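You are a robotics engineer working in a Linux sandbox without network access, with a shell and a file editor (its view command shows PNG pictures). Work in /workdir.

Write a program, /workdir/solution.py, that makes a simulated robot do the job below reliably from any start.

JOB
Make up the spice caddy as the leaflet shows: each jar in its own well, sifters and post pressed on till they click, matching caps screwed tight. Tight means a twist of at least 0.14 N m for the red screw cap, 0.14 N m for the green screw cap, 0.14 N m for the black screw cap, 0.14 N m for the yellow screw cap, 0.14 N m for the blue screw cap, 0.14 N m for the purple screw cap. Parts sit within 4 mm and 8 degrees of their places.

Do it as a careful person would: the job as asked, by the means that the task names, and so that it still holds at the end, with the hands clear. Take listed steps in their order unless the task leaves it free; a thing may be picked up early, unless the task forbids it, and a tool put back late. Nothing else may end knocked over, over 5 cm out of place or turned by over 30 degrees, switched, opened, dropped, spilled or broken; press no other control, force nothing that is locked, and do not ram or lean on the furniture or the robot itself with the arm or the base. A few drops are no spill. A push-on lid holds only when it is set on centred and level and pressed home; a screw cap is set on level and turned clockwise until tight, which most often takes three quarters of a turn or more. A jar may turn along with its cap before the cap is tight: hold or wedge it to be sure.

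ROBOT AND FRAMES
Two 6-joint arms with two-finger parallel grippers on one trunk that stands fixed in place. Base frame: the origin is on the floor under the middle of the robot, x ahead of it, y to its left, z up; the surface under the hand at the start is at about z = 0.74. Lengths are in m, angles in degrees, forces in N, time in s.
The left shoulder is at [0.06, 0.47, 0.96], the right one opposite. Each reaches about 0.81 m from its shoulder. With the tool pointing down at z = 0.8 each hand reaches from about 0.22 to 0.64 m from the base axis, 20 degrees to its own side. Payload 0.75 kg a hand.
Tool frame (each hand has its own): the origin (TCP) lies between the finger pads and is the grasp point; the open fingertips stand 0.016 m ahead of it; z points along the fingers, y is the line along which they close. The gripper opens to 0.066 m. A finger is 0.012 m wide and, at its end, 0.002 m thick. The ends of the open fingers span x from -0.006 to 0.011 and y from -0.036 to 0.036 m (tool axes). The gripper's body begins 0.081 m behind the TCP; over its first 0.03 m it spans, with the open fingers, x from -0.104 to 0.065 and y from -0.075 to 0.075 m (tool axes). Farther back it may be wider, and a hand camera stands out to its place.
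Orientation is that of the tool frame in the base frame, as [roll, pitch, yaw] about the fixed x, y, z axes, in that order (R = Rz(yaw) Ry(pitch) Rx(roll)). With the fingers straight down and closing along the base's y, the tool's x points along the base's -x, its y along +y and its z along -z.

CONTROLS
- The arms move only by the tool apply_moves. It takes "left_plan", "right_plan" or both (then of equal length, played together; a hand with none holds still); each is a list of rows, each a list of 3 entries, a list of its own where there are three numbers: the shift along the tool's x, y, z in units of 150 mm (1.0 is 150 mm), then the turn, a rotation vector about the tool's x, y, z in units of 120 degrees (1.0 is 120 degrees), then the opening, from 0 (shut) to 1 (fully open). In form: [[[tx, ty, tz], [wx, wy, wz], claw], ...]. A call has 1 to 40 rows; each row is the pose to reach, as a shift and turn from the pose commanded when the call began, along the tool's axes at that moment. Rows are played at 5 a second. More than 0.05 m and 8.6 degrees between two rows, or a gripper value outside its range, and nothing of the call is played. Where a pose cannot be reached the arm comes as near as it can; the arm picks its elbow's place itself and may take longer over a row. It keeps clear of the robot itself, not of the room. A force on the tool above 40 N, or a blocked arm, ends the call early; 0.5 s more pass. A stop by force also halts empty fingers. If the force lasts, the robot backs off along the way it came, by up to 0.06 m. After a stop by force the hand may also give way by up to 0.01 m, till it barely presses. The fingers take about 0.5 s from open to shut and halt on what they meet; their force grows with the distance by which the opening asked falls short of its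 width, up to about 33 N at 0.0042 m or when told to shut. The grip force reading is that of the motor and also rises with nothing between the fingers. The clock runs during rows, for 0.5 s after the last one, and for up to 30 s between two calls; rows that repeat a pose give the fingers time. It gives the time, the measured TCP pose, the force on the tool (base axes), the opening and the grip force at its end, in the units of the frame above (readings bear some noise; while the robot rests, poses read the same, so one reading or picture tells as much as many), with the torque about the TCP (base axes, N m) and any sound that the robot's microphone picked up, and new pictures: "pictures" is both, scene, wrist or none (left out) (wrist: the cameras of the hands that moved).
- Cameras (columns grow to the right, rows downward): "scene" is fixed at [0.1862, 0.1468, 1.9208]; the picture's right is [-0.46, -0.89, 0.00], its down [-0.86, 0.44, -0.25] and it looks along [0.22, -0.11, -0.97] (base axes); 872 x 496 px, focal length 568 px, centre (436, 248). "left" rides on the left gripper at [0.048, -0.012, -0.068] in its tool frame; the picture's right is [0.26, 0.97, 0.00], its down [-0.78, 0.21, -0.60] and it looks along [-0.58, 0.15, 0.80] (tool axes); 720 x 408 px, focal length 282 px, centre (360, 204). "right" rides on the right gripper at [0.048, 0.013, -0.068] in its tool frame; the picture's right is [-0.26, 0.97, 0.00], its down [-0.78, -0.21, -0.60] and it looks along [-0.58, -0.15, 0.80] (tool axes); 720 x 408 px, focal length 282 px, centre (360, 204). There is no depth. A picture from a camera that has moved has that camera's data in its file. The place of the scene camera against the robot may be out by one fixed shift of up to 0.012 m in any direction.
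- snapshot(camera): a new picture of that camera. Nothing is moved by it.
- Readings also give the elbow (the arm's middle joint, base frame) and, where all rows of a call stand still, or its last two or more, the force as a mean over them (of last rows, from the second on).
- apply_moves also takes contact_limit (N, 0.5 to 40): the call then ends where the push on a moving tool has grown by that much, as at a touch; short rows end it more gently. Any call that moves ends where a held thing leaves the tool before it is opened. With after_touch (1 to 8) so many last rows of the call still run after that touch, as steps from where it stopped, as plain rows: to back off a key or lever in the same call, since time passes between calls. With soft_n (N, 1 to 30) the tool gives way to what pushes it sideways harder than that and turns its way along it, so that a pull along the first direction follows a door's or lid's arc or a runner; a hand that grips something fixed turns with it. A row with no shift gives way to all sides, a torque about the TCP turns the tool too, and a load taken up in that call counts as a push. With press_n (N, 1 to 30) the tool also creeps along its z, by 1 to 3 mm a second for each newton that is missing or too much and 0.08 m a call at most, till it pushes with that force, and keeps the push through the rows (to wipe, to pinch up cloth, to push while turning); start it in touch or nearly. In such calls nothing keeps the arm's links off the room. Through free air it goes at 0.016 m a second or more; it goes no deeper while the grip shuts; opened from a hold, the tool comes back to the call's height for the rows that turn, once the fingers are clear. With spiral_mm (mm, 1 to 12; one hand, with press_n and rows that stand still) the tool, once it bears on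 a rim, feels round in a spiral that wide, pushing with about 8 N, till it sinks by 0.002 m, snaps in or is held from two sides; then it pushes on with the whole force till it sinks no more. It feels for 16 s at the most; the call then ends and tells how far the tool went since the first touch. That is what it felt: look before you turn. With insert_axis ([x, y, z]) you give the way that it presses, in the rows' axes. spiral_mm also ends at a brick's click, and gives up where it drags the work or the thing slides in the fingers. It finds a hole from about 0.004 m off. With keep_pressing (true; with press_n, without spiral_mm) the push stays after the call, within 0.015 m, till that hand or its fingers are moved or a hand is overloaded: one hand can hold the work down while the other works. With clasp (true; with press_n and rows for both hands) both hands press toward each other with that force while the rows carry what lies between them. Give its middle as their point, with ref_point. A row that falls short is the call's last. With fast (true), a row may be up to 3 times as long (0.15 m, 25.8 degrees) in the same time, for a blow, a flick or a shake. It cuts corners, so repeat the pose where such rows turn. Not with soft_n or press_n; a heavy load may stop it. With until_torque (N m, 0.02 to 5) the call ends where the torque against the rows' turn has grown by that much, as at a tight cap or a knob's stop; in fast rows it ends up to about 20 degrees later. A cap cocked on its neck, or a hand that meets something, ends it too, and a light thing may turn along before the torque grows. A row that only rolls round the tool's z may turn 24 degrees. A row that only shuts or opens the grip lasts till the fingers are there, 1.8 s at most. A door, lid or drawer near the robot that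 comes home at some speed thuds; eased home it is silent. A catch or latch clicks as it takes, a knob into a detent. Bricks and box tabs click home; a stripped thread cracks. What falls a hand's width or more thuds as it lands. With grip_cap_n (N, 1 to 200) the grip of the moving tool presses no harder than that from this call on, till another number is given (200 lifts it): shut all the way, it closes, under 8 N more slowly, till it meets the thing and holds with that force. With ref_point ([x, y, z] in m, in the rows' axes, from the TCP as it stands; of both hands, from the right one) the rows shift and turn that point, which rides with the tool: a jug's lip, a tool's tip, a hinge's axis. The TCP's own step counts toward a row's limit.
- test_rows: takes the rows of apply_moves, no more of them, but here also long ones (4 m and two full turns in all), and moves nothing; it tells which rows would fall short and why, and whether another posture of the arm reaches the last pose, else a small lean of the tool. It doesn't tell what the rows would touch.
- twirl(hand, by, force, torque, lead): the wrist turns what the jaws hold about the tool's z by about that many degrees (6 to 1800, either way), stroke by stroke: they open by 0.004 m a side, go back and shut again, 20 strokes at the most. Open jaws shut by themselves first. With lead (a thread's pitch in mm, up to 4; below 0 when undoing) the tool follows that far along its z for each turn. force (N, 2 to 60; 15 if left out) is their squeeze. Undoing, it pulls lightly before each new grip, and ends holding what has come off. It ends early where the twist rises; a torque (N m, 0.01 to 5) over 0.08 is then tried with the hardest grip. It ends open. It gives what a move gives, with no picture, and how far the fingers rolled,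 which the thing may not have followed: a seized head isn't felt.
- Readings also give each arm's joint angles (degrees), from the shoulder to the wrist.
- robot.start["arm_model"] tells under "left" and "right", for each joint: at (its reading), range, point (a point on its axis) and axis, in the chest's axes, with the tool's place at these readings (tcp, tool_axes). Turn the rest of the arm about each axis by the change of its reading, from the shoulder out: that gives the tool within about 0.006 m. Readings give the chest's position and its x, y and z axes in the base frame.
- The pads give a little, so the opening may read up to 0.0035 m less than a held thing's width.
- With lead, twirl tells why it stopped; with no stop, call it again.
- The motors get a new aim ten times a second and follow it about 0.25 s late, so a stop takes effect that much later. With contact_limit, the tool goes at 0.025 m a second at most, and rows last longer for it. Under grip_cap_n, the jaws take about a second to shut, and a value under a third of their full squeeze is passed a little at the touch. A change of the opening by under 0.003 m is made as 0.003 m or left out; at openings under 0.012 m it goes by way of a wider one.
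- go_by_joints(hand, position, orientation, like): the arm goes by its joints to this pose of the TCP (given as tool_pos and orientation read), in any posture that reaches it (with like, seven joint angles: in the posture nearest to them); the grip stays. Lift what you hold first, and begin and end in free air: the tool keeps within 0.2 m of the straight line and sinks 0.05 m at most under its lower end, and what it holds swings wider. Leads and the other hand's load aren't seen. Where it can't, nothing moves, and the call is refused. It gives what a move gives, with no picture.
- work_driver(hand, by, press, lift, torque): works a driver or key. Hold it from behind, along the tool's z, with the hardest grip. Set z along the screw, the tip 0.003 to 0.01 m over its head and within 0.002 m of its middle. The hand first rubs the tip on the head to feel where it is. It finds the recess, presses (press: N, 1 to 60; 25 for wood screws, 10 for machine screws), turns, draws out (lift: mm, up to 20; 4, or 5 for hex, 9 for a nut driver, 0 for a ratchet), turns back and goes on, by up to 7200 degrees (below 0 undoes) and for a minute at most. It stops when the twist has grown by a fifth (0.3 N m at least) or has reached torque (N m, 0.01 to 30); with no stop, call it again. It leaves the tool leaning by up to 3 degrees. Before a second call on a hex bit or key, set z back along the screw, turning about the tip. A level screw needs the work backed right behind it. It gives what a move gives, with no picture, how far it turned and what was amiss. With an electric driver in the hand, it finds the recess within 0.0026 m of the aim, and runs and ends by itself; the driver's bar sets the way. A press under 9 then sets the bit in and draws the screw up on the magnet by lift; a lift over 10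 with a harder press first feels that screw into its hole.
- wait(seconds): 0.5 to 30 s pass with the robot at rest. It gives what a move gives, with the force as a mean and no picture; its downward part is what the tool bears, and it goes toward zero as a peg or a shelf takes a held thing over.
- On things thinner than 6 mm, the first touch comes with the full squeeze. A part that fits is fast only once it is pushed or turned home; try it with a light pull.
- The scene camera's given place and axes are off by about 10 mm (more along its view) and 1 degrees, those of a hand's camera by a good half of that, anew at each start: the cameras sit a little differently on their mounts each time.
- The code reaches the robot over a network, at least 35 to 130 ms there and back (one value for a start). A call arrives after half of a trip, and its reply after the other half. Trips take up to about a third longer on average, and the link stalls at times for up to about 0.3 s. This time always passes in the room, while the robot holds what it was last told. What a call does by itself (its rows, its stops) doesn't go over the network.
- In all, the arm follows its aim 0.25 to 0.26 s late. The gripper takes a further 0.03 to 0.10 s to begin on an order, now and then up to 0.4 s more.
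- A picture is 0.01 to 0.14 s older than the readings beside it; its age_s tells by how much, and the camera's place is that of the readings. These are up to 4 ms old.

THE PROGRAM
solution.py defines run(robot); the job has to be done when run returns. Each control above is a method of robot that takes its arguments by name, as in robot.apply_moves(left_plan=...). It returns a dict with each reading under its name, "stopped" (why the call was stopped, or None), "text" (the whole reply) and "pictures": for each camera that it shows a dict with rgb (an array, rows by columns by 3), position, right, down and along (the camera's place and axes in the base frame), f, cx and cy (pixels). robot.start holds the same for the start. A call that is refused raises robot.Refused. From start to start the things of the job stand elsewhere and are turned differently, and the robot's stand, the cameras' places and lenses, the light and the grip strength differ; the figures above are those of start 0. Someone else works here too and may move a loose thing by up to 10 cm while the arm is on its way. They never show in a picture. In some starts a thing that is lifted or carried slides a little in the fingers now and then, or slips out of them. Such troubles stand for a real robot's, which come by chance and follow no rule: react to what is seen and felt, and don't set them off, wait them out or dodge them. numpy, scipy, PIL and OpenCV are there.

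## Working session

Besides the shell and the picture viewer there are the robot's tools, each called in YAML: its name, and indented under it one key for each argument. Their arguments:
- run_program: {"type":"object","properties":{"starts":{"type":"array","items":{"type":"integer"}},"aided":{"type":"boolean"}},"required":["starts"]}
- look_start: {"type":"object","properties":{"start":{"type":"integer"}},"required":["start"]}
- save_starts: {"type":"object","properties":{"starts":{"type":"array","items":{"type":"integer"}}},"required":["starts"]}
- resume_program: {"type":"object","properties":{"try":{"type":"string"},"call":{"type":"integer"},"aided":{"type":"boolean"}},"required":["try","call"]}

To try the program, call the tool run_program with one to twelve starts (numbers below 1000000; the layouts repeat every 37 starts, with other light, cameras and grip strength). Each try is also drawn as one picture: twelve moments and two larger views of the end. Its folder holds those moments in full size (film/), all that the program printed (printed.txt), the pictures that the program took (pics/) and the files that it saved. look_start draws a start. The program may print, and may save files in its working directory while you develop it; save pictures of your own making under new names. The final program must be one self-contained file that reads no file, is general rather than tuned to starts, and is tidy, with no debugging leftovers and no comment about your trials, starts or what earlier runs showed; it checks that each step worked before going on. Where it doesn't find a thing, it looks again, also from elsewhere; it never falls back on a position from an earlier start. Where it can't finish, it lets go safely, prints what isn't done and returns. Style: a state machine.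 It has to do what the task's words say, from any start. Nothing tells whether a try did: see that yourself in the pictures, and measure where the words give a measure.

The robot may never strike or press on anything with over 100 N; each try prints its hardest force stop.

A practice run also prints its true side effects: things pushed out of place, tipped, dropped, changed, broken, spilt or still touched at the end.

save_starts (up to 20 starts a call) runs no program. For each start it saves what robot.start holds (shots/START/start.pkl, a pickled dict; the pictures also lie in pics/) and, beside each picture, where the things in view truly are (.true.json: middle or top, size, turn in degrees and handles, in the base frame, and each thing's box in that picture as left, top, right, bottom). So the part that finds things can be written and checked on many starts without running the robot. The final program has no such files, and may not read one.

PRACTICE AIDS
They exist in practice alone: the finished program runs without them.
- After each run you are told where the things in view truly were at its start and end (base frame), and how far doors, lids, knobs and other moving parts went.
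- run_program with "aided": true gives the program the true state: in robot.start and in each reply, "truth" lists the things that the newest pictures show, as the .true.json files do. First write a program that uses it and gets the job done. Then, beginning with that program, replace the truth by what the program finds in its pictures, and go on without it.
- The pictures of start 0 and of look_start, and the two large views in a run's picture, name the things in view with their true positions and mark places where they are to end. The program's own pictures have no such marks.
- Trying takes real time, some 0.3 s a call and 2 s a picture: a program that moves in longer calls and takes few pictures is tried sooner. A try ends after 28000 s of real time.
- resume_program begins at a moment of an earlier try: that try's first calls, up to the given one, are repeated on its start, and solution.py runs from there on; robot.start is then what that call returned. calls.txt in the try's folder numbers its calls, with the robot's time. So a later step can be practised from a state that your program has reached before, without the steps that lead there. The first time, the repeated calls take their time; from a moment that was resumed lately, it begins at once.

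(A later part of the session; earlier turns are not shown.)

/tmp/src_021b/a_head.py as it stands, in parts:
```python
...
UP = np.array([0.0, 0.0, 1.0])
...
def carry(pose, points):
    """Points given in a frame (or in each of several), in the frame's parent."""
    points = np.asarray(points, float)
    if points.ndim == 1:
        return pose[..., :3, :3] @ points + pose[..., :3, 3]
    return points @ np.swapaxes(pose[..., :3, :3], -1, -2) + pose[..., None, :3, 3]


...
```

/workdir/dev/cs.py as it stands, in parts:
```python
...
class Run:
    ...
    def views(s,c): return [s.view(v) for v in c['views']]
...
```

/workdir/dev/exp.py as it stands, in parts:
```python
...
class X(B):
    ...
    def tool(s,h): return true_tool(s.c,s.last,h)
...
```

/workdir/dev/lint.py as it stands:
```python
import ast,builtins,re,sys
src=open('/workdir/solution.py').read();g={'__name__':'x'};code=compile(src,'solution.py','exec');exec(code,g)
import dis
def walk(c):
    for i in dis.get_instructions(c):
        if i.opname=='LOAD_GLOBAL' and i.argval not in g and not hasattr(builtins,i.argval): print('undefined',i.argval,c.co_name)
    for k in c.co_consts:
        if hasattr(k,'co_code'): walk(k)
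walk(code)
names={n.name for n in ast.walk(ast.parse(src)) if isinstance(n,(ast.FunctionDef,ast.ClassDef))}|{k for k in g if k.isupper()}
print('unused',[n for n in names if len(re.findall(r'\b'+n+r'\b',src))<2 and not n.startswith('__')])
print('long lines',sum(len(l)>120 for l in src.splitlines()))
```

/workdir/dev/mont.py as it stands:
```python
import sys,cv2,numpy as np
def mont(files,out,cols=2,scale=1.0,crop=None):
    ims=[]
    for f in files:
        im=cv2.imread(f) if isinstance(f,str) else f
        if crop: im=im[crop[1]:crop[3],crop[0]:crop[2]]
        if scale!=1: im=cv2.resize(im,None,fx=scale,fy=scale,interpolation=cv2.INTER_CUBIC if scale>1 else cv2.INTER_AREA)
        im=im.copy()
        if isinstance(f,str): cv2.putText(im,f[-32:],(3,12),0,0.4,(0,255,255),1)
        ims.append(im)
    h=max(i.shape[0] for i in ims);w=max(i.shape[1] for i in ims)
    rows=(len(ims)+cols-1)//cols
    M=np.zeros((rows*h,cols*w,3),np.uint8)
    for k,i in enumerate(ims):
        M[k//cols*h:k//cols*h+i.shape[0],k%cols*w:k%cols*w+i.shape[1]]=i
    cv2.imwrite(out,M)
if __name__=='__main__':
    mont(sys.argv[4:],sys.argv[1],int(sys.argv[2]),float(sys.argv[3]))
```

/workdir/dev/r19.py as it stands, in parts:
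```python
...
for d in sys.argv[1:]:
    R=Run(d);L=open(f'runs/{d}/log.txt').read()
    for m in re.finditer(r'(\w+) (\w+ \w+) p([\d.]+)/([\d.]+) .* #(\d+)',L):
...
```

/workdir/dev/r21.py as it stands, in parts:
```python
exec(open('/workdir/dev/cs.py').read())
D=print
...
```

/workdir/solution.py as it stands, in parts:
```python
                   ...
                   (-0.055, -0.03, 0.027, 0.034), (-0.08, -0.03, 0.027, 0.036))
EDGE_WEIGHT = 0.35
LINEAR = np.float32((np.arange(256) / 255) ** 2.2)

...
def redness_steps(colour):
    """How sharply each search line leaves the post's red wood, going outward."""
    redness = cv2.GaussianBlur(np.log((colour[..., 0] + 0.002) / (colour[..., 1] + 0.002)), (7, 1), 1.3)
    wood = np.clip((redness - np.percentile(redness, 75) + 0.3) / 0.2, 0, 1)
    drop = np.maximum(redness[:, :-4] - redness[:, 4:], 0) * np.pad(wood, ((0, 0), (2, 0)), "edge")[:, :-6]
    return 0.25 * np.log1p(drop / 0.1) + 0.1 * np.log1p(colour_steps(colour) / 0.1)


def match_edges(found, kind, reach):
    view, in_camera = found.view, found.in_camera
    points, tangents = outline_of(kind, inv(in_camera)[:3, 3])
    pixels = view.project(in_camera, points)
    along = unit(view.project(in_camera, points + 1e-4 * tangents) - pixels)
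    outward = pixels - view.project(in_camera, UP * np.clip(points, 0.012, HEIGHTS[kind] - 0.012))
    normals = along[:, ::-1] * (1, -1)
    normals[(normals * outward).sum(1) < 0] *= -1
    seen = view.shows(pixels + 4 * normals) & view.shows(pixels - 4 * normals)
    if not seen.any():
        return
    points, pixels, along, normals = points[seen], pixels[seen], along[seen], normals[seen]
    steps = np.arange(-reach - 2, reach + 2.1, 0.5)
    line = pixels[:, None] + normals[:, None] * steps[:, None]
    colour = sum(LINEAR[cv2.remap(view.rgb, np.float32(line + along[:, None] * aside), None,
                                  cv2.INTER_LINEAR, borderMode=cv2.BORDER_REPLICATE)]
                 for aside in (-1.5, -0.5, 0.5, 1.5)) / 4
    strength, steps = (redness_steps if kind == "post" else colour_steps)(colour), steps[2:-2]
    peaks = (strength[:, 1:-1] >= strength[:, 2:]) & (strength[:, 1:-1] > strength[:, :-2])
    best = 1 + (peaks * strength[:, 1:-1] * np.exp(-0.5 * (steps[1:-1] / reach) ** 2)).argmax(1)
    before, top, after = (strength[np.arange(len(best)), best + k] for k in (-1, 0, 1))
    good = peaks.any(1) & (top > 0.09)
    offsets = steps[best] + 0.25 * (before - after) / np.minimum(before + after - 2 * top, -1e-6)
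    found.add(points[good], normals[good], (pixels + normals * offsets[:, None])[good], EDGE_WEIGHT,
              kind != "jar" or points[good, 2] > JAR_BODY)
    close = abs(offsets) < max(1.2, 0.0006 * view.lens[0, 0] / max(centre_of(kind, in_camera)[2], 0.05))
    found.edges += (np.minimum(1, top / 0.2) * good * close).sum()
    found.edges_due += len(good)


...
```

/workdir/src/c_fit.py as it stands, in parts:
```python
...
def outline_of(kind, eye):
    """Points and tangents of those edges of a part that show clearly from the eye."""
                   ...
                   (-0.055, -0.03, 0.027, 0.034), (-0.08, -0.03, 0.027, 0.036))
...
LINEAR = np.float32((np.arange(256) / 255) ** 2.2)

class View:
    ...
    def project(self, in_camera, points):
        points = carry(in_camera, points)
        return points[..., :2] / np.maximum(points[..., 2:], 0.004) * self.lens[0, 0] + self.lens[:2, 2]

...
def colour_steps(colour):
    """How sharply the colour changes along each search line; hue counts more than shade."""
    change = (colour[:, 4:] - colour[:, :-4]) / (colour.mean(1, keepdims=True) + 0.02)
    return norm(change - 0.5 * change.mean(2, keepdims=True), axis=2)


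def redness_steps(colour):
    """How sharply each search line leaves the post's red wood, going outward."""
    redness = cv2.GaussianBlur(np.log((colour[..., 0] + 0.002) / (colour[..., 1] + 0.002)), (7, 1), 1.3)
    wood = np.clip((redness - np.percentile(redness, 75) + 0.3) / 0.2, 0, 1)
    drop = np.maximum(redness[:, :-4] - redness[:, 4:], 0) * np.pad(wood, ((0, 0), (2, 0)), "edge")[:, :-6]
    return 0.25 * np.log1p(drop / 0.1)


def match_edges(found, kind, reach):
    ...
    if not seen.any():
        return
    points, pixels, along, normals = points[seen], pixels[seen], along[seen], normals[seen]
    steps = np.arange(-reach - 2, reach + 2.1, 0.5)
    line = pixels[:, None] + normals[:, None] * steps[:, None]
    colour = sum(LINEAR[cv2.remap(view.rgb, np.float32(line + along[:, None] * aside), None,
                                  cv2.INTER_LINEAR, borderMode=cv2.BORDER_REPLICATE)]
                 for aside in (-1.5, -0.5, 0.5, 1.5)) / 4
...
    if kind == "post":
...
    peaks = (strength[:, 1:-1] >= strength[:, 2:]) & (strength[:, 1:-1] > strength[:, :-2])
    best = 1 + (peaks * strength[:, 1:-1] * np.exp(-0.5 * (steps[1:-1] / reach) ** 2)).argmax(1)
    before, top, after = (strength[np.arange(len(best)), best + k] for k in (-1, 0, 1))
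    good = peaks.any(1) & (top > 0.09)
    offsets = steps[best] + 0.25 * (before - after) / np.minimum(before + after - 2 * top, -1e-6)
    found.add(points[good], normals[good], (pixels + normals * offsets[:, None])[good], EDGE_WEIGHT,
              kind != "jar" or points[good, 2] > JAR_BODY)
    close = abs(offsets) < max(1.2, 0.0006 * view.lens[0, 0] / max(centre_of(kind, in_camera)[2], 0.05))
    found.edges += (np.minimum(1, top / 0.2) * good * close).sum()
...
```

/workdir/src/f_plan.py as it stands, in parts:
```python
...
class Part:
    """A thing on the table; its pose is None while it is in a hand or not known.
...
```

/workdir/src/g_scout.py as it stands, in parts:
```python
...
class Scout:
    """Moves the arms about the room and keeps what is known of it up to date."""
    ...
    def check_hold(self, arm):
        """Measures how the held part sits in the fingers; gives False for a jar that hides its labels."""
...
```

View /workdir/v/q.png

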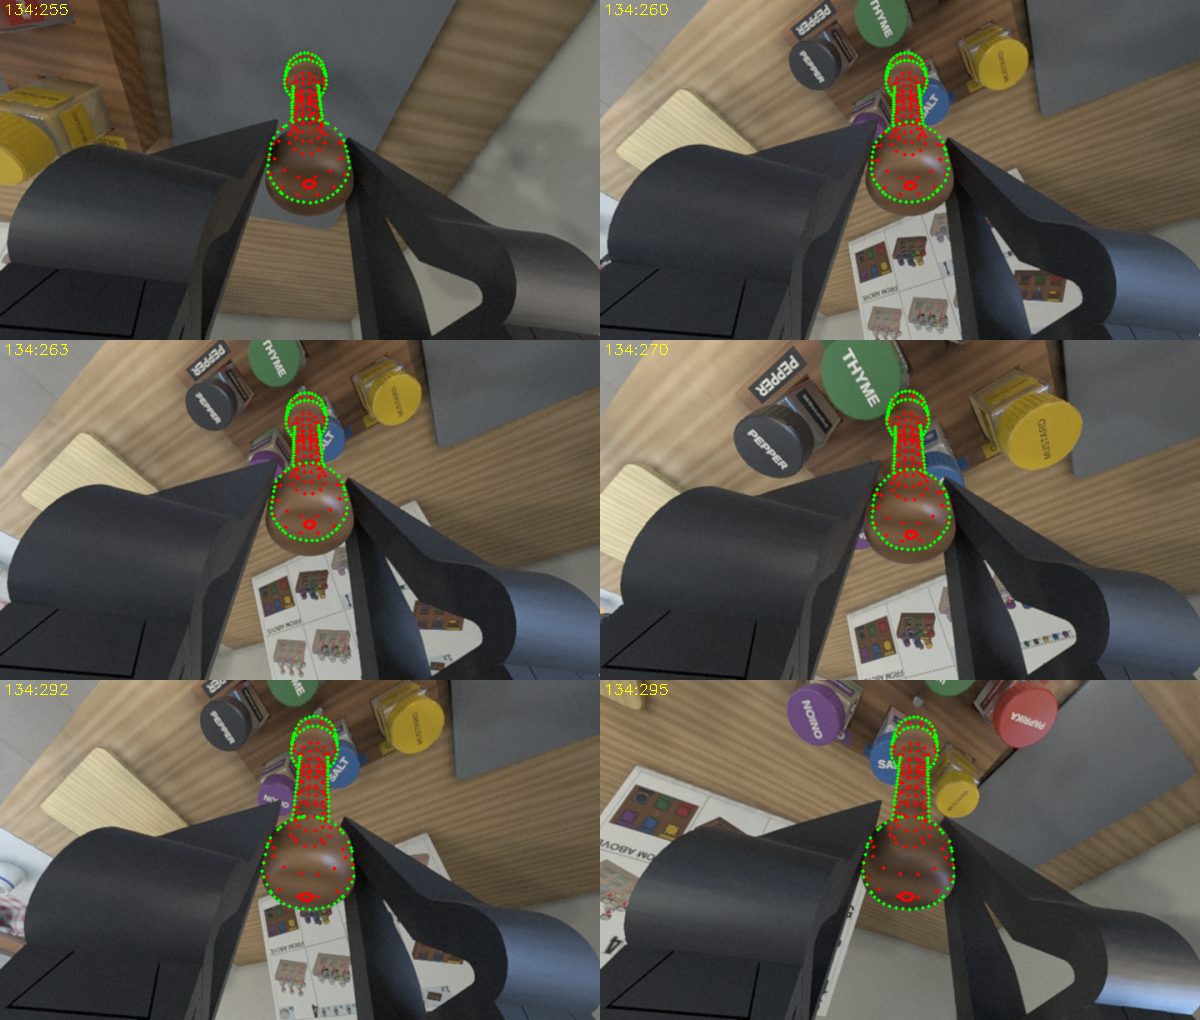

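```bash
cd /workdir && python3 - <<'E'
from dev.ed import *
sub('c','''    strength, steps = (redness_steps if kind == "post" else colour_steps)(colour), steps[2:-2]
''','''    strength, steps = colour_steps(colour), steps[2:-2]
    if kind == "post":
        glossy = carry(in_camera, points)[:, 2:] < GLOSS_WITHIN
        strength = np.where(glossy, GLOSS_GAIN * np.log1p(strength / 0.3), redness_steps(colour) + 0.1 * np.log1p(strength / 0.1))
''')
sub('c',' + 0.1 * np.log1p(colour_steps(colour) / 0.1)','')
sub('c','EDGE_WEIGHT = 0.35\n','EDGE_WEIGHT, GLOSS_WITHIN, GLOSS_GAIN = 0.35, 0.098, 0.3\n')
E
cat > dev/r22.py <<'E'
exec(open('/workdir/dev/cs.py').read())
ims=[];res={}
for d in sorted(glob.glob('runs/02[012]_*')):
    R=Run(d[5:]);L=open(d+'/log.txt').read().split('\n');k=[i for i,l in enumerate(L) if 'STATE insert post' in l][0]
    if d.endswith('121'): k=[i for i,l in enumerate(L) if 'STATE insert post' in l][-1]
    ids=[int(l.split('#')[1]) for l in L[k-2:] if 'hold post' in l][:2];vs=[R.views(R.cases[i])[-1] for i in ids]
    c=next(c for c in R.cases if c['kind']=='post' and c['views'][-1][0]==vs[0].n);o=[]
    for GLOSS_WITHIN in (0,.098):
        h=inv(vs[0].tool)@c['priors'][0];F=[]
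        D=lambda *a:F.append(a[2])
        for v in vs:
            arm=v.arm;arm.view=lambda:v;arm.held=Part('post');arm.in_hand=h
            Scout(None,[]).check_hold(arm);h=arm.in_hand
            res.setdefault(GLOSS_WITHIN,[]).append(np.r_[carry(h,UP*.13),h[:2,3]]*1e3)
            o.append('%s o%.2f'%((np.r_[carry(h,UP*.13),h[:2,3]]*1e3).round().astype(int),F[-1].outline))
    print(d[-3:],*o,sep=' | ')
    C=inv(v.camera)@v.tool@h;im=cv2.resize(np.uint8(255*(v.rgb[30:300,290:450,::-1]/255.)**.7),None,fx=1.25,fy=1.25)
    for p in (v.project(C,outline_of('post',inv(C)[:3,3])[0])-(290,30))*1.25: cv2.circle(im,(round(p[0]),round(p[1])),1,(0,255,0),-1)
    cv2.putText(im,d[-3:],(3,14),0,.5,(0,255,255));ims.append(im)
for k,r in res.items(): r=np.array(r);print(k,r.mean(0).round(1),r.std(0).round(1),'pair',(r[1::2]-r[::2]).std(0).round(1))
ims+=[ims[0]*0]*(-len(ims)%7);cv2.imwrite('v/q.png',np.vstack([np.hstack(ims[k:k+7]) for k in range(0,len(ims),7)]))
E
python3 dev/r22.py
```

```text
Traceback (most recent call last):
  File "/workdir/dev/r22.py", line 6, in <module>
    ids=[int(l.split('#')[1]) for l in L[k-2:] if 'hold post' in l][:2];vs=[R.views(R.cases[i])[-1] for i in ids]
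         ~~~^^^^^^^^^^^^^^^^^
ValueError: invalid literal for int() with base 10: '249 slid [-0.2 -0.9 -0.2  0.8 -0.4 -2. ] 0.03'
```

View /workdir/v/q.png

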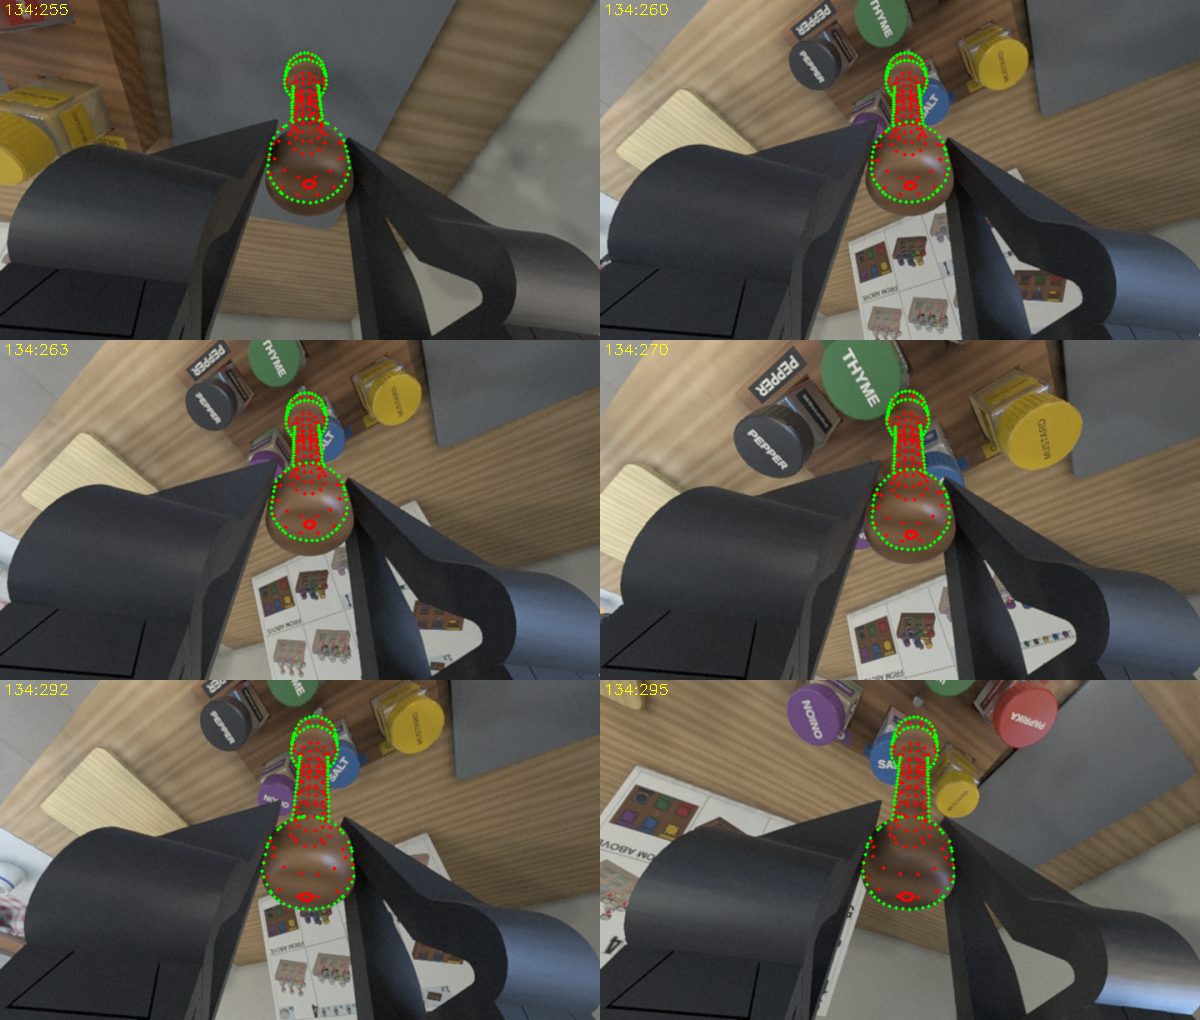

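```bash
cd /workdir && cat dev/r22.py && wc -l src/*.py && grep -n "GLOSS" -r src
```

```text
exec(open('/workdir/dev/cs.py').read())
ims=[];res={}
for d in sorted(glob.glob('runs/02[012]_*')):
    R=Run(d[5:]);L=open(d+'/log.txt').read().split('\n');k=[i for i,l in enumerate(L) if 'STATE insert post' in l][0]
    if d.endswith('121'): k=[i for i,l in enumerate(L) if 'STATE insert post' in l][-1]
    ids=[int(l.split('#')[1]) for l in L[k-2:] if 'hold post' in l][:2];vs=[R.views(R.cases[i])[-1] for i in ids]
    c=next(c for c in R.cases if c['kind']=='post' and c['views'][-1][0]==vs[0].n);o=[]
    for GLOSS_WITHIN in (0,.098):
        h=inv(vs[0].tool)@c['priors'][0];F=[]
        D=lambda *a:F.append(a[2])
        for v in vs:
            arm=v.arm;arm.view=lambda:v;arm.held=Part('post');arm.in_hand=h
            Scout(None,[]).check_hold(arm);h=arm.in_hand
            res.setdefault(GLOSS_WITHIN,[]).append(np.r_[carry(h,UP*.13),h[:2,3]]*1e3)
            o.append('%s o%.2f'%((np.r_[carry(h,UP*.13),h[:2,3]]*1e3).round().astype(int),F[-1].outline))
    print(d[-3:],*o,sep=' | ')
    C=inv(v.camera)@v.tool@h;im=cv2.resize(np.uint8(255*(v.rgb[30:300,290:450,::-1]/255.)**.7),None,fx=1.25,fy=1.25)
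    for p in (v.project(C,outline_of('post',inv(C)[:3,3])[0])-(290,30))*1.25: cv2.circle(im,(round(p[0]),round(p[1])),1,(0,255,0),-1)
    cv2.putText(im,d[-3:],(3,14),0,.5,(0,255,255));ims.append(im)
for k,r in res.items(): r=np.array(r);print(k,r.mean(0).round(1),r.std(0).round(1),'pair',(r[1::2]-r[::2]).std(0).round(1))
ims+=[ims[0]*0]*(-len(ims)%7);cv2.imwrite('v/q.png',np.vstack([np.hstack(ims[k:k+7]) for k in range(0,len(ims),7)]))
   159 src/a_head.py
   193 src/b_print.py
   399 src/c_fit.py
   225 src/d_find.py
   220 src/e_arm.py
   471 src/f_plan.py
   245 src/g_scout.py
   434 src/h_job.py
  2346 total
src/c_fit.py:115:EDGE_WEIGHT, GLOSS_WITHIN, GLOSS_GAIN = 0.35, 0.098, 0.3
src/c_fit.py:289:        glossy = carry(in_camera, points)[:, 2:] < GLOSS_WITHIN
src/c_fit.py:290:        strength = np.where(glossy, GLOSS_GAIN * np.log1p(strength / 0.3), redness_steps(colour) + 0.1 * np.log1p(strength / 0.1))
```

```bash
cd /workdir && sed -i "s/int(l.split('#')\[1\])/int(l.split('#')[1].split()[0])/" dev/r22.py && timeout 550 python3 dev/r22.py; sed -n 255,330p src/c_fit.py
```

```text
115 | [2 0 2 0 0] o0.80 | [ 2 -1  2  0  0] o0.65 | [2 0 2 0 0] o0.81 | [ 2 -1  2  0  0] o0.66
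116 | [1 0 1 1 0] o0.77 | [2 0 1 1 0] o0.71 | [2 0 0 1 0] o0.78 | [2 0 0 1 0] o0.71
117 | [1 0 2 0 0] o0.82 | [ 1  0  2 -1  0] o0.63 | [2 0 1 0 0] o0.76 | [ 2  0  1 -1  0] o0.62
118 | [2 0 5 1 1] o0.74 | [2 0 4 1 1] o0.70 | [2 0 4 1 1] o0.77 | [2 0 4 1 1] o0.68
119 | [1 0 4 0 0] o0.78 | [ 1 -1  4 -1  0] o0.70 | [ 1 -1  3  0  0] o0.76 | [ 2 -1  3 -1  0] o0.69
120 | [ 2  0  3  0 -2] o0.75 | [2 0 3 1 0] o0.48 | [ 2  0  2  0 -2] o0.78 | [ 2 -1  2  0  0] o0.52
121 | [ 2  0  4  2 -1] o0.79 | [ 2  0  4 -2  0] o0.59 | [ 2  0  4  2 -1] o0.74 | [ 2 -1  3 -2  0] o0.57
122 | [ 1  0  3  0 -1] o0.78 | [ 2  0  2 -1  0] o0.64 | [ 1  0  3  0 -1] o0.81 | [ 2 -1  2 -1  0] o0.66
123 | [1 0 5 0 0] o0.77 | [2 0 3 1 1] o0.79 | [1 0 4 0 0] o0.77 | [ 2 -1  2  1  1] o0.79
124 | [2 0 3 1 1] o0.72 | [ 4 -2  2  1  1] o0.47 | [ 3 -1  3  1  1] o0.69 | [ 3 -1  2  1  1] o0.50
125 | [ 1  0  4 -2  1] o0.85 | [ 0  0  5 -2  2] o0.57 | [ 1  0  4 -2  1] o0.84 | [ 1  0  4 -2  1] o0.58
126 | [ 2  0  3 -1 -1] o0.73 | [ 3 -1  1  1 -2] o0.63 | [ 3  0  1  0 -1] o0.67 | [ 2 -1  2  1 -2] o0.64
127 | [ 1  0  3 -2  0] o0.82 | [ 1  0  3 -2  1] o0.65 | [ 1  0  3 -2  0] o0.79 | [ 2 -1  2 -2  0] o0.64
128 | [ 1  0  3  1 -1] o0.82 | [ 1  0  3  0 -1] o0.72 | [ 1  0  3  1 -1] o0.83 | [ 1  0  3  0 -1] o0.68
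129 | [ 2  0  2 -1 -1] o0.76 | [ 2  0  3 -1  0] o0.49 | [ 3  0  2 -1 -1] o0.77 | [ 3  0  2 -1  1] o0.49
147 | [1 0 1 0 0] o0.79 | [1 0 1 0 1] o0.59 | [1 0 1 0 0] o0.79 | [2 0 1 0 1] o0.58
130 | [2 0 4 0 1] o0.83 | [1 0 5 0 2] o0.63 | [2 0 4 0 1] o0.82 | [1 0 4 0 2] o0.61
131 | [3 0 3 1 1] o0.83 | [3 0 3 1 1] o0.69 | [3 0 3 1 1] o0.82 | [ 3 -1  3  1  1] o0.68
132 | [ 1  0  3 -1  0] o0.78 | [ 1 -1  4 -2  0] o0.66 | [ 1 -1  3 -1  0] o0.79 | [ 1 -1  3 -2  0] o0.70
133 | [2 0 2 1 2] o0.68 | [ 3 -1  0  2  1] o0.54 | [2 0 4 1 2] o0.67 | [ 3 -1 -1  2  1] o0.60
134 | [-2  0  6  0  1] o0.73 | [-5  1 10  0  2] o0.59 | [-1  0 -2  2  0] o0.85 | [-1 -1 -2  2  1] o0.58
135 | [1 0 3 0 0] o0.81 | [2 0 2 0 1] o0.60 | [1 0 3 0 0] o0.81 | [2 0 2 0 1] o0.60
136 | [2 0 1 1 2] o0.79 | [ 3  0  0 -7  2] o0.61 | [3 0 0 1 2] o0.77 | [ 3  0  0 -7  2] o0.63
155 | [2 0 3 0 0] o0.70 | [ 2  0  2 -1  1] o0.59 | [2 0 2 0 0] o0.75 | [ 2 -1  2 -1  1] o0.61
158 | [ 0  0  3 -1  0] o0.79 | [0 0 3 0 1] o0.68 | [ 0  0  2 -1  0] o0.77 | [0 0 3 0 1] o0.68
161 | [2 0 5 2 0] o0.77 | [2 0 5 2 0] o0.66 | [2 0 4 2 0] o0.76 | [ 2 -1  5  2  0] o0.67
0 [ 1.4 -0.3  3.1 -0.1  0.4] [1.2 0.4 1.6 1.4 0.9] pair [0.8 0.4 1.  1.6 0.5]
0.098 [ 1.7 -0.4  2.3 -0.   0.4] [0.8 0.2 1.5 1.5 0.9] pair [0.5 0.3 1.  1.7 0.6]

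def colour_steps(colour):
    """How sharply the colour changes along each search line; hue counts more than shade."""
    change = (colour[:, 4:] - colour[:, :-4]) / (colour.mean(1, keepdims=True) + 0.02)
    return norm(change - 0.5 * change.mean(2, keepdims=True), axis=2)


def redness_steps(colour):
    """How sharply each search line leaves the post's red wood, going outward."""
    redness = cv2.GaussianBlur(np.log((colour[..., 0] + 0.002) / (colour[..., 1] + 0.002)), (7, 1), 1.3)
    wood = np.clip((redness - np.percentile(redness, 75) + 0.3) / 0.2, 0, 1)
    drop = np.maximum(redness[:, :-4] - redness[:, 4:], 0) * np.pad(wood, ((0, 0), (2, 0)), "edge")[:, :-6]
    return 0.25 * np.log1p(drop / 0.1)


def match_edges(found, kind, reach):
    view, in_camera = found.view, found.in_camera
    points, tangents = outline_of(kind, inv(in_camera)[:3, 3])
    pixels = view.project(in_camera, points)
    along = unit(view.project(in_camera, points + 1e-4 * tangents) - pixels)
    outward = pixels - view.project(in_camera, UP * np.clip(points, 0.012, HEIGHTS[kind] - 0.012))
    normals = along[:, ::-1] * (1, -1)
    normals[(normals * outward).sum(1) < 0] *= -1
    seen = view.shows(pixels + 4 * normals) & view.shows(pixels - 4 * normals)
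    if not seen.any():
        return
    points, pixels, along, normals = points[seen], pixels[seen], along[seen], normals[seen]
    steps = np.arange(-reach - 2, reach + 2.1, 0.5)
    line = pixels[:, None] + normals[:, None] * steps[:, None]
    colour = sum(LINEAR[cv2.remap(view.rgb, np.float32(line + along[:, None] * aside), None,
                                  cv2.INTER_LINEAR, borderMode=cv2.BORDER_REPLICATE)]
                 for aside in (-1.5, -0.5, 0.5, 1.5)) / 4
    strength, steps = colour_steps(colour), steps[2:-2]
    if kind == "post":
        glossy = carry(in_camera, points)[:, 2:] < GLOSS_WITHIN
        strength = np.where(glossy, GLOSS_GAIN * np.log1p(strength / 0.3), redness_steps(colour) + 0.1 * np.log1p(strength / 0.1))
    peaks = (strength[:, 1:-1] >= strength[:, 2:]) & (strength[:, 1:-1] > strength[:, :-2])
    best = 1 + (peaks * strength[:, 1:-1] * np.exp(-0.5 * (steps[1:-1] / reach) ** 2)).argmax(1)
    before, top, after = (strength[np.arange(len(best)), best + k] for k in (-1, 0, 1))
    good = peaks.any(1) & (top > 0.09)
    offsets = steps[best] + 0.25 * (before - after) / np.minimum(before + after - 2 * top, -1e-6)
    found.add(points[good], normals[good], (pixels + normals * offsets[:, None])[good], EDGE_WEIGHT,
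              kind != "jar" or points[good, 2] > JAR_BODY)
    close = abs(offsets) < max(1.2, 0.0006 * view.lens[0, 0] / max(centre_of(kind, in_camera)[2], 0.05))
    found.edges += (np.minimum(1, top / 0.2) * good * close).sum()
    found.edges_due += len(good)


def evidence_of(view, kind, name, pose, reach):
    """Looks for a part's prints and outline within reach (mm) of where the pose puts them."""
    found = Evidence(view, pose)
    if kind != "caddy" and not view.shows(view.project(found.in_camera, hull_of(kind))).any():
        return found
    depth = max(centre_of(kind, found.in_camera)[2], 0.12 if kind == "caddy" else 0.07)
    pixels = max(2, round(reach * 0.001 * view.lens[0, 0] / depth))
    for word, layout in prints_of(kind, name):
        match_print(found, word, layout, pixels)
    if kind == "post" or (kind != "caddy" and reach <= 4 and (found.prints or not found.prints_due)):
        match_edges(found, kind, pixels)
    return found


def adjoint(pose):
    rotation = pose[:3, :3]
    return np.block([[rotation, np.zeros((3, 3))], [np.cross(pose[:3, 3], rotation.T).T, rotation]])


# How far a pose may be from its prior: three turns (rad) and three shifts (m).
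LOOSE = np.array([0.15, 0.15, 0.3, 0.02, 0.02, 0.02])
FLAT = np.array([1e-4, 1e-4, 0.3, 0.02, 0.02, 1e-5])
RESTING = np.array([0.02, 0.02, 0.2, 0.01, 0.01, 0.0015])
HELD = np.array([0.02, 0.15, 0.06, 0.004, 0.001, 0.004])


def solve_pose(evidence, pose, prior, axes, spread, slack=1.0):
    """The pose that suits the evidence and lies within spread of the prior in the frame axes."""
```

```bash
cd /workdir && cat build.py && python3 build.py final && python3 dev/lint.py; cat src/h_job.py
```

```text
"""python3 build.py [final | resume TRY CALL]"""
import glob,sys,re
s='\n\n'.join(open(f).read().rstrip()+'\n' for f in sorted(glob.glob('/workdir/src/*.py')))
if 'final' in sys.argv: s=''.join(l for l in s.splitlines(True) if not l.rstrip().endswith('#D'))
else:
    s+=open('/workdir/dev/tail.py').read()
    if 'resume' in sys.argv: s=s.replace('RESUME = None','RESUME = (%r, %s)'%tuple(sys.argv[2:4]))
compile(s,'solution.py','exec');open('/workdir/solution.py','w').write(s);print(len(s.splitlines()),'lines')
2325 lines
unused []
long lines 14
# ---------------------------------------------------------------- the job

PRESS_FORCES = (9, 15, 20, 25, 30)
THREAD_PITCH, STROKE, TIGHT_TWIST = 0.003, rad(160), 0.38
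SEATED_WITHIN = {"jar": (0.011, 0.007, 9), "sifter": (0.004, 0.006, 6), "cap": (0.004, 0.003, 6)}
PECKS = np.r_[np.zeros((2, 2)), 0.0026 * turn(2, rad([0, 180, 60, 240, 120, 300]))[:, :2, 0]]
MOST_STEPS = 1000


class Job:
    """The state machine: each state is a method that returns the next one."""

    def __init__(self, robot):
        self.arms = [Arm(robot, "right"), Arm(robot, "left")]
        self.arm = self.fitter = self.arms[1]
        self.room = Room(self.fitter)
        self.scout = Scout(self.room, self.arms)
        self.part, self.grasp, self.seat, self.goal, self.avoid = self.room.caddy, 0, None, None, ()
        self.mapped = False

    # ---- taking stock

    def survey(self):
        """Calibrates both arms and finds everything on the table."""
        scout = self.scout
        for arm in self.arms:
            scout.calibrate_on_caddy(arm)
            scout.scan_side(arm, 10)
        scout.find_prints()
        scout.map_room()
        scout.find_prints()
        scout.find_post()
        self.mapped = True
        return self.choose

    def search(self):
        """Looks for a missing part patch by patch, outward from where it or its like was seen last."""
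        scout, part, room = self.scout, self.part, self.room
        alike = [p.centre for p in room.things() if p.kind in (part.kind, "caddy")]
        likely = np.r_[(np.mean(alike, 0) if part.last_seen is None else part.last_seen)[:2], 0]
        patches = grid(room.front + np.arange(0.07, 0.5, 0.14), room.wall - np.arange(0.08, TABLE_WIDTH, 0.15), (0,))
        around = np.linspace(-0.06, 0.06, 5)
        for middle in [likely] + sorted(patches, key=lambda place: norm(place - likely)):
            self.arm = self.nearest_arm(middle)
            scout.scan(self.arm, grid(around, around, (TABLE + 0.05,)) + middle, 4)
            scout.find_prints()
            scout.find_post()
            if part.pose is not None:
                return self.choose
        part.failures += 3
        raise Trouble(f"the {part} is nowhere to be seen")

    def choose(self):
        """Takes up the next part in the leaflet's order."""
        room, missing = self.room, self.scout.missing()
        if room.caddy.given_up:
            return self.finish
        if not self.mapped:
            return self.survey
        if missing:
            self.part = missing[0]
            return self.search
        self.scout.views, self.scout.sightings = [], []
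        due = list(filter(room.is_due, room.loose))
        if not due:
            return self.finish
        berth = room.caddy.pose
        if well_reach(berth) > WELL_REACH and not any(p.done for p in room.loose[3:]):
            self.part, berth = room.caddy, caddy_berth(room)
        if berth is None:
            raise Trouble("there is no room for the caddy within reach")
        blockers = [p for p in in_the_way(room, berth) if p.failures < 5]
        D("berth", berth[:2, 3].round(3), *blockers) if blockers or berth is not room.caddy.pose else 0  #D
        if blockers:
            self.part = min(blockers, key=lambda p: (p.failures, tilt_of(p.pose) > 45))
            self.seat, self.avoid = None, between(room.caddy.pose, berth, 4)
        elif berth is not room.caddy.pose:
            self.seat, self.avoid = berth, ()
        else:
            self.part = min(due, key=lambda p: (p.step, p.failures // 2 + p.moves // 4, -p.moves, tilt_of(p.pose) > 45))
            self.seat, self.avoid = room.seat_of(self.part), ()
            if room.on_seat(self.part):
                return self.check
        return self.plan

    # ---- fetching a part

    def plan(self):
        """Settles the arm and the grasp; if the part is hemmed in, a neighbour is moved instead."""
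        room, part = self.room, self.part
        gaps = {p: norm(p.centre - part.centre) for p in room.loose if p.pose is not None and not p.done and p is not part}
        neighbours = [p for p in sorted(gaps, key=gaps.get)[:2] if gaps[p] < 0.15]
        aside = [*self.avoid, shift(*part.centre[:2], TABLE)]
        for mover, seat, avoid in [(part, self.seat, self.avoid)] + [(p, None, aside) for p in neighbours]:
            mover.last_seen = mover.centre
            plan = plan_move(room, self.arms, mover, seat, avoid)
            if plan:
                part.failures += mover is not part
                self.part, self.avoid, (self.arm, self.grasp, self.seat) = mover, avoid, plan
                return self.approach
        self.arm = self.nearest_arm(part.centre)
        if part.failures % 3 == 1:
            for doubted in [part] + neighbours:
                self.scout.examine(self.arm, doubted, spread=LOOSE / 3)
        raise Trouble(f"there is no way to take the {part}")

    def approach(self):
        """Looks at the part again from just before it."""
        arm, part, grasps, views = self.arm, self.part, grasps_of(self.part.kind), []
        grasp, back = grasps.poses[self.grasp], shift(z=-BACK_OFF[part.kind])
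        stops = arm.joints_for(part.pose @ grasp @ back @ frame(origin=[(.05, 0, -.015), (.035, 0, -.01), (.025, 0, 0), (-.03, 0, -.01), TCP]))
        handy = (joint_room(stops) > 0) & (self.room.clearance(arm, stops, WIDEST) > 0.015)
        for joints in [*stops[:-1][handy[:-1]][:1], stops[-1]]:
            self.scout.travel(arm, joints)
            views.append(arm.view())
        fit = self.scout.update(part, views)
        if not fit or not fit.evidence[-1].telling:
            self.scout.examine(arm, part, views[-1:])
            self.scout.travel(arm, arm.joints_for(part.pose @ grasp @ back))
        if norm(part.centre - part.last_seen) > 0.012:
            part.moves += 1
            return self.choose
        arm.open_to(grasps.openings[self.grasp])
        return self.take

    def take(self):
        arm, part, grasps = self.arm, self.part, grasps_of(self.part.kind)
        self.grip(part.pose @ grasps.poses[self.grasp], grasps.widths[self.grasp])
        if part.kind == "caddy":
            return self.slide
        arm.held, arm.in_hand, arm.sounds = part, inv(grasps.squared[self.grasp]), ""
        self.goal, part.pose = part.pose, None
        arm.glide(shift(z=0.025) @ arm.pose, 0.012)
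        return self.deliver

    def slide(self):
        arm, caddy = self.arm, self.part
        hold, bias = inv(caddy.pose) @ arm.pose, arm.bias
        for pushed in in_the_way(self.room, self.seat):
            pushed.lose()
        try:
            for _ in range(2):
                arm.glide(self.seat @ hold, 0.01)
        finally:
            arm.bias = bias
            self.room.move_caddy(on_table(arm.pose @ inv(hold)))
        self.let_go()
        self.scout.examine(arm, caddy)
        caddy.moves += 1
        caddy.failures += caddy.moves > 2
        return self.choose

    def deliver(self):
        """Decides, from how the part really sits in the hand, whether it goes to its seat or is put down."""
        arm, part = self.arm, self.part
        measured = self.scout.check_hold(arm)
        hold = inv(arm.in_hand)[None], np.array([arm.width]), np.zeros(1)
        if measured and self.seat is not None and not part.given_up:
            goal = best_place(self.room, arm, part, hold, self.room.seat_of(part))[2]
            if goal is not None:
                self.goal = goal
                return self.insert
        goal = best_place(self.room, arm, part, hold, None, self.avoid)[2]
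        self.goal = self.goal if goal is None else goal
        return self.put_down

    def put_down(self):
        arm, part = self.arm, self.part
        self.hover(0.025)
        if self.lower(-0.0005, tolerance=0.004) > 0.012:
            raise Trouble(f"something is under the {part}")
        part.moves += 1
        self.let_go()
        part.pose = self.room.settled(part.kind, part.pose)
        if not self.scout.update(part, [arm.view()]):
            self.scout.examine(arm, part)
        return self.choose

    # ---- fitting it

    def insert(self):
        """Measures the seat afresh and lowers the part onto it."""
        arm, part, room = self.arm, self.part, self.room
        sink, on_seat = SINK[part.kind], inv(room.seat_of(part)) @ self.goal
        self.scout.examine(arm, room.base_of(part), near=self.above_goal(HOVER[part.kind]))
        self.goal = room.seat_of(part) @ on_seat
        self.hover(HOVER[part.kind])
        if part.kind == "post":
            self.lower(HOVER["post"] - 0.022, tolerance=0.002, depth=0.005)
        for aside in PECKS:
            self.goal = shift(*aside) @ room.seat_of(part) @ on_seat
            self.lower(sink + 0.002, tolerance=0.0011, depth=0.002)
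            high = self.lower(sink - 0.005, tolerance=0.0018, longest=0.004)
            if high < sink - 0.0025 and not arm.clicked:
                high = self.lower(-0.001, tolerance=0.004, longest=0.008)
            if high < 0.005 or arm.clicked:
                return self.press_home if part.kind in ("sifter", "post") else self.release
            arm.glide(shift(z=sink + 0.012) @ self.goal @ inv(arm.in_hand), 0.012)
            self.scout.check_hold(arm)
        arm.glide(arm.tool_at(self.above_goal(HOVER[part.kind])), 0.012)
        raise Trouble(f"the {part} does not go in")

    def press_home(self):
        self.press_till_click(self.arm.in_hand[:3, 3], PRESS_FORCES[:-1])
        return self.release

    def release(self):
        self.let_go()
        self.part.home = self.arm.clicked
        return self.check

    def check(self):
        """Looks at how the part sits, and at what is left to do about it."""
        part = self.part
        if part.home and part.kind in ("sifter", "post"):
            part.pose, part.done = self.room.seat_of(part), True
            return self.choose
        if part.kind == "post":
            part.pose = self.room.seat_of(part)
            return self.tamp
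        self.scout.examine(self.arm, part, spread=LOOSE / 3)
        aside, high, tilt = self.misfit()
        D(" check", part, "aside %.1f high %.1f tilt %.1f" % (aside * 1e3, high * 1e3, tilt), part.home)  #D
        if (np.array([aside, high, tilt]) > SEATED_WITHIN[part.kind]).any():
            part.failures += 1
            return self.plan if not part.given_up else self.choose
        if part.kind == "jar":
            part.pose, part.done = self.room.seat_of(part), True
        return {"jar": self.choose, "sifter": self.tamp, "cap": self.reach_cap}[part.kind]

    def tamp(self):
        """Presses on the part's top with the shut fingertips."""
        arm, part = self.fitter, self.part
        self.arm, top = arm, carry(part.pose, UP * HEIGHTS[part.kind])
        goal = self.from_above(top, 0.0) @ shift(*-FINGERTIP)
        self.scout.travel(arm, arm.joints_for(arm.within_reach(shift(z=0.02) @ goal)))
        arm.open_to(0)
        arm.sounds = ""
        felt = arm.creep(shift(z=-0.008) @ goal, -UP, FINGERTIP, longest=0.008) > 0.002
        if felt:
            self.press_till_click(FINGERTIP, PRESS_FORCES)
        part.home = arm.clicked
        arm.glide(shift(z=0.03) @ goal)
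        arm.open_to(WIDEST)
        if part.home:
            return self.check
        if not felt:
            part.lose()
        raise Trouble(f"the {part} did not click")

    def reach_cap(self):
        """Brings the open hand over the cap on its jar."""
        self.arm = arm = self.fitter
        self.scout.travel(arm, arm.joints_for(arm.within_reach(shift(z=0.035) @ self.round_cap())))
        return self.screw

    def screw(self):
        """Turns the cap clockwise, stroke by stroke, till a fresh grip finds it tight."""
        arm, cap = self.arm, self.part
        for _ in range(8):
            arm.open_to(0.06)
            arm.roll_to(-STROKE, 20)
            if not self.scout.update(cap, [arm.view()]):
                raise Trouble(f"the {cap} is not to be seen on its jar")
            self.grip(self.round_cap(), 2 * CAP_RADIUS)
            arm.press(3)
            if cap.home and self.bears_twist():
                self.let_go()
                return self.check_cap
            cap.home = arm.roll_to(STROKE, until_torque=0.17) and self.bears_twist()
            turned = arm.read[5] + STROKE
            cap.pose = shift(z=-THREAD_PITCH * turned / rad(360)) @ cap.pose @ frame(turn(2, -turned))
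            arm.press(0)
        raise Trouble(f"the {cap} does not get tight")

    def check_cap(self):
        """A tight cap is level and has gone down its thread."""
        cap = self.part
        self.scout.examine(self.arm, cap, spread=LOOSE / 3)
        _, high, tilt = self.misfit()
        D(" screwed", cap, "aside %.1f high %.1f tilt %.1f" % (_ * 1e3, high * 1e3, tilt))  #D
        if high > -0.0015 or tilt > 6:
            raise Trouble(f"the {cap} is not down on its jar")
        cap.done = True
        return self.choose

    # ---- trouble and the end

    def setback(self, trouble):
        self.part.failures, self.part.trouble = self.part.failures + 1, str(trouble)
        self.arm.shunned.append(self.arm.read)
        return self.recover if self.part.failures < 2 * MOST_FAILURES else self.finish

    def recover(self):
        """Gets the hand clear after a step that failed, with the part if it is still held."""
        arm, part = self.arm, self.arm.held
        arm.ease_off()
        if part and arm.width < 0.008:
            part.last_seen, arm.held = arm.pose[:3, 3], None
        if not arm.held:
            self.let_go()
            return self.choose
        if arm.clicked:
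            return self.release
        arm.glide(shift(z=0.03) @ arm.pose, 0.012)
        if part.failures % 2 == 0:
            self.seat = None
        return self.deliver if part.failures % 3 else self.abandon

    def abandon(self):
        """Lowers the held part over a free spot till it touches, however it hangs, and lets go."""
        arm, part = self.arm, self.arm.held
        places, costs = standing_places(self.room, arm, part, [self.room.caddy.pose])
        goal = self.from_above(places[costs.argmin(), :3, 3] + UP * 0.02, arm.read[5])
        self.scout.travel(arm, arm.joints_for(arm.within_reach(shift(z=HEIGHTS[part.kind]) @ goal)))
        arm.creep(arm.within_reach(goal), -UP, tolerance=0.01, longest=0.01)
        self.let_go()
        part.lose()
        return self.choose

    def finish(self):
        """Puts down what is still held, takes both hands out of the way and tells what is not done."""
        for self.arm in self.arms * 2:
            try:
                if self.arm.held:
                    self.abandon()
                self.scout.park(self.arm)
            except (Trouble, self.arm.robot.Refused) as trouble:
                print(f"The {self.arm.side} arm is not parked: {trouble}")
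        for part in self.room.loose:
            if not part.done:
                print(f"Not done: the {part} ({part.trouble or self.room.caddy.trouble or 'an earlier step is open'})")
        return None

    # ---- motions and measures that the states share

    def nearest_arm(self, point):
        return min(self.arms, key=lambda arm: norm(arm.shoulder - point))

    def above_goal(self, height):
        """The posture that holds the part this high over where it is to go."""
        return self.arm.joints_for(self.arm.within_reach(shift(z=height) @ self.goal @ inv(self.arm.in_hand)))

    def hover(self, height):
        """Holds the part over where it is to go, once it has stopped shifting in the fingers."""
        for _ in range(3):
            before = self.arm.in_hand
            self.scout.travel(self.arm, self.above_goal(height))
            self.scout.check_hold(self.arm)
            if norm((self.arm.in_hand - before)[:3, 3]) < 0.003:
                break

    def lower(self, height, **care):
        """Lowers the held part to this height over where it is to go; gives the height it got to."""
        arm = self.arm
        return height + arm.creep(shift(z=height) @ self.goal @ inv(arm.in_hand), -UP, arm.in_hand[:3, 3], **care)

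    def round_cap(self):
        """The tool pose that begins a stroke, with the fingertips clear of the jar's shoulders."""
        return self.from_above(self.part.centre + UP * 0.007, -STROKE) @ shift(x=-0.001)

    def from_above(self, point, roll):
        """The tool pose that points straight down at a point, with the last joint at roll."""
        joints = self.arm.joints_for(self.arm.within_reach(frame(pointing(0), point)))
        return frame(self.arm.tool_at(np.r_[joints[:5], roll])[:3, :3], point)

    def misfit(self):
        """How far the part is beside and above its seat, and by how many degrees it leans."""
        offset = (self.part.pose - self.room.seat_of(self.part))[:3, 3]
        return norm(offset[:2]), offset[2], tilt_of(self.part.pose)

    def grip(self, goal, width):
        """Brings the open fingers to the goal and shuts them on something of this width."""
        arm = self.arm
        short = arm.creep(goal, goal[:3, 2], tolerance=0.0013)
        if short > 0.004:
            raise Trouble(f"the fingers did not get round the {self.part}")
        if short > 0.001:
            arm.press(0)
        if short < -0.003:
            arm.creep(goal, -goal[:3, 2], tolerance=0.0013, depth=0.002)
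        arm.open_to(0)
        D(" grip", arm.width)  #D
        if not -0.004 < arm.width - width < 0.0015:
            raise Trouble(f"the fingers did not close on the {self.part}")

    def let_go(self):
        """Takes the push off, opens a little, backs off and opens wide."""
        arm, room = self.arm, self.room
        arm.press(0)
        if arm.held:
            arm.held.pose, arm.held = arm.pose @ arm.in_hand, None
        arm.open_to(arm.width + 0.012)
        if room.clearance(arm, arm.read[None], WIDEST)[0] < 0.02:
            ways = unit(UP * np.array([[0], [1], [9]]) - arm.pose[:3, 2]) * BACK_OFF[self.part.kind]
            ends = [arm.within_reach(shift(*way) @ arm.pose) for way in ways]
            clear = [room.clearance(arm, arm.joints_for(between(arm.pose, end, 5)[1:]), arm.width, [self.part]).min()
                     for end in ends]
            arm.glide(ends[np.argmax(np.minimum(clear, 0.012) - (0, 0.003, 0.005))], 0.015)
        arm.open_to(WIDEST)

    def press_till_click(self, point, forces):
        """Presses ever harder, unless the part gives way without a click."""
        arm, lowest = self.arm, self.arm.pose[2, 3] - SINK[self.part.kind]
        for force in forces:
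            if not arm.clicked and arm.pose[2, 3] > lowest:
                arm.press(force, point)
                D("  press", force, arm.force, arm.pose[2, 3].round(4), arm.sounds)  #D

    def bears_twist(self):
        """Turns on by small steps; gives whether the cap then holds against the full twist."""
        arm = self.arm
        for _ in range(14):
            arm.roll_to(min(arm.aim[5] + rad(1.3), JOINT_HIGH[5]))
            D("  twist", deg(arm.read[5]).round(1), deg(arm.aim - arm.read)[5].round(1), arm.twist, arm.width)  #D
            if arm.twist >= TIGHT_TWIST:
                return True
        return False


def run(robot):
    job = Job(robot)
    state = job.choose
    for step in itertools.count():
        if step > MOST_STEPS and state == job.choose:
            state = job.finish
        try:
            D("STATE", state.__name__, job.part, job.arm.side)  #D
            state = state()
        except (Trouble, robot.Refused, np.linalg.LinAlgError, cv2.error) as trouble:
            D("TROUBLE", job.part, trouble)  #D
            state = job.setback(trouble)
        if state is None:
            return
```

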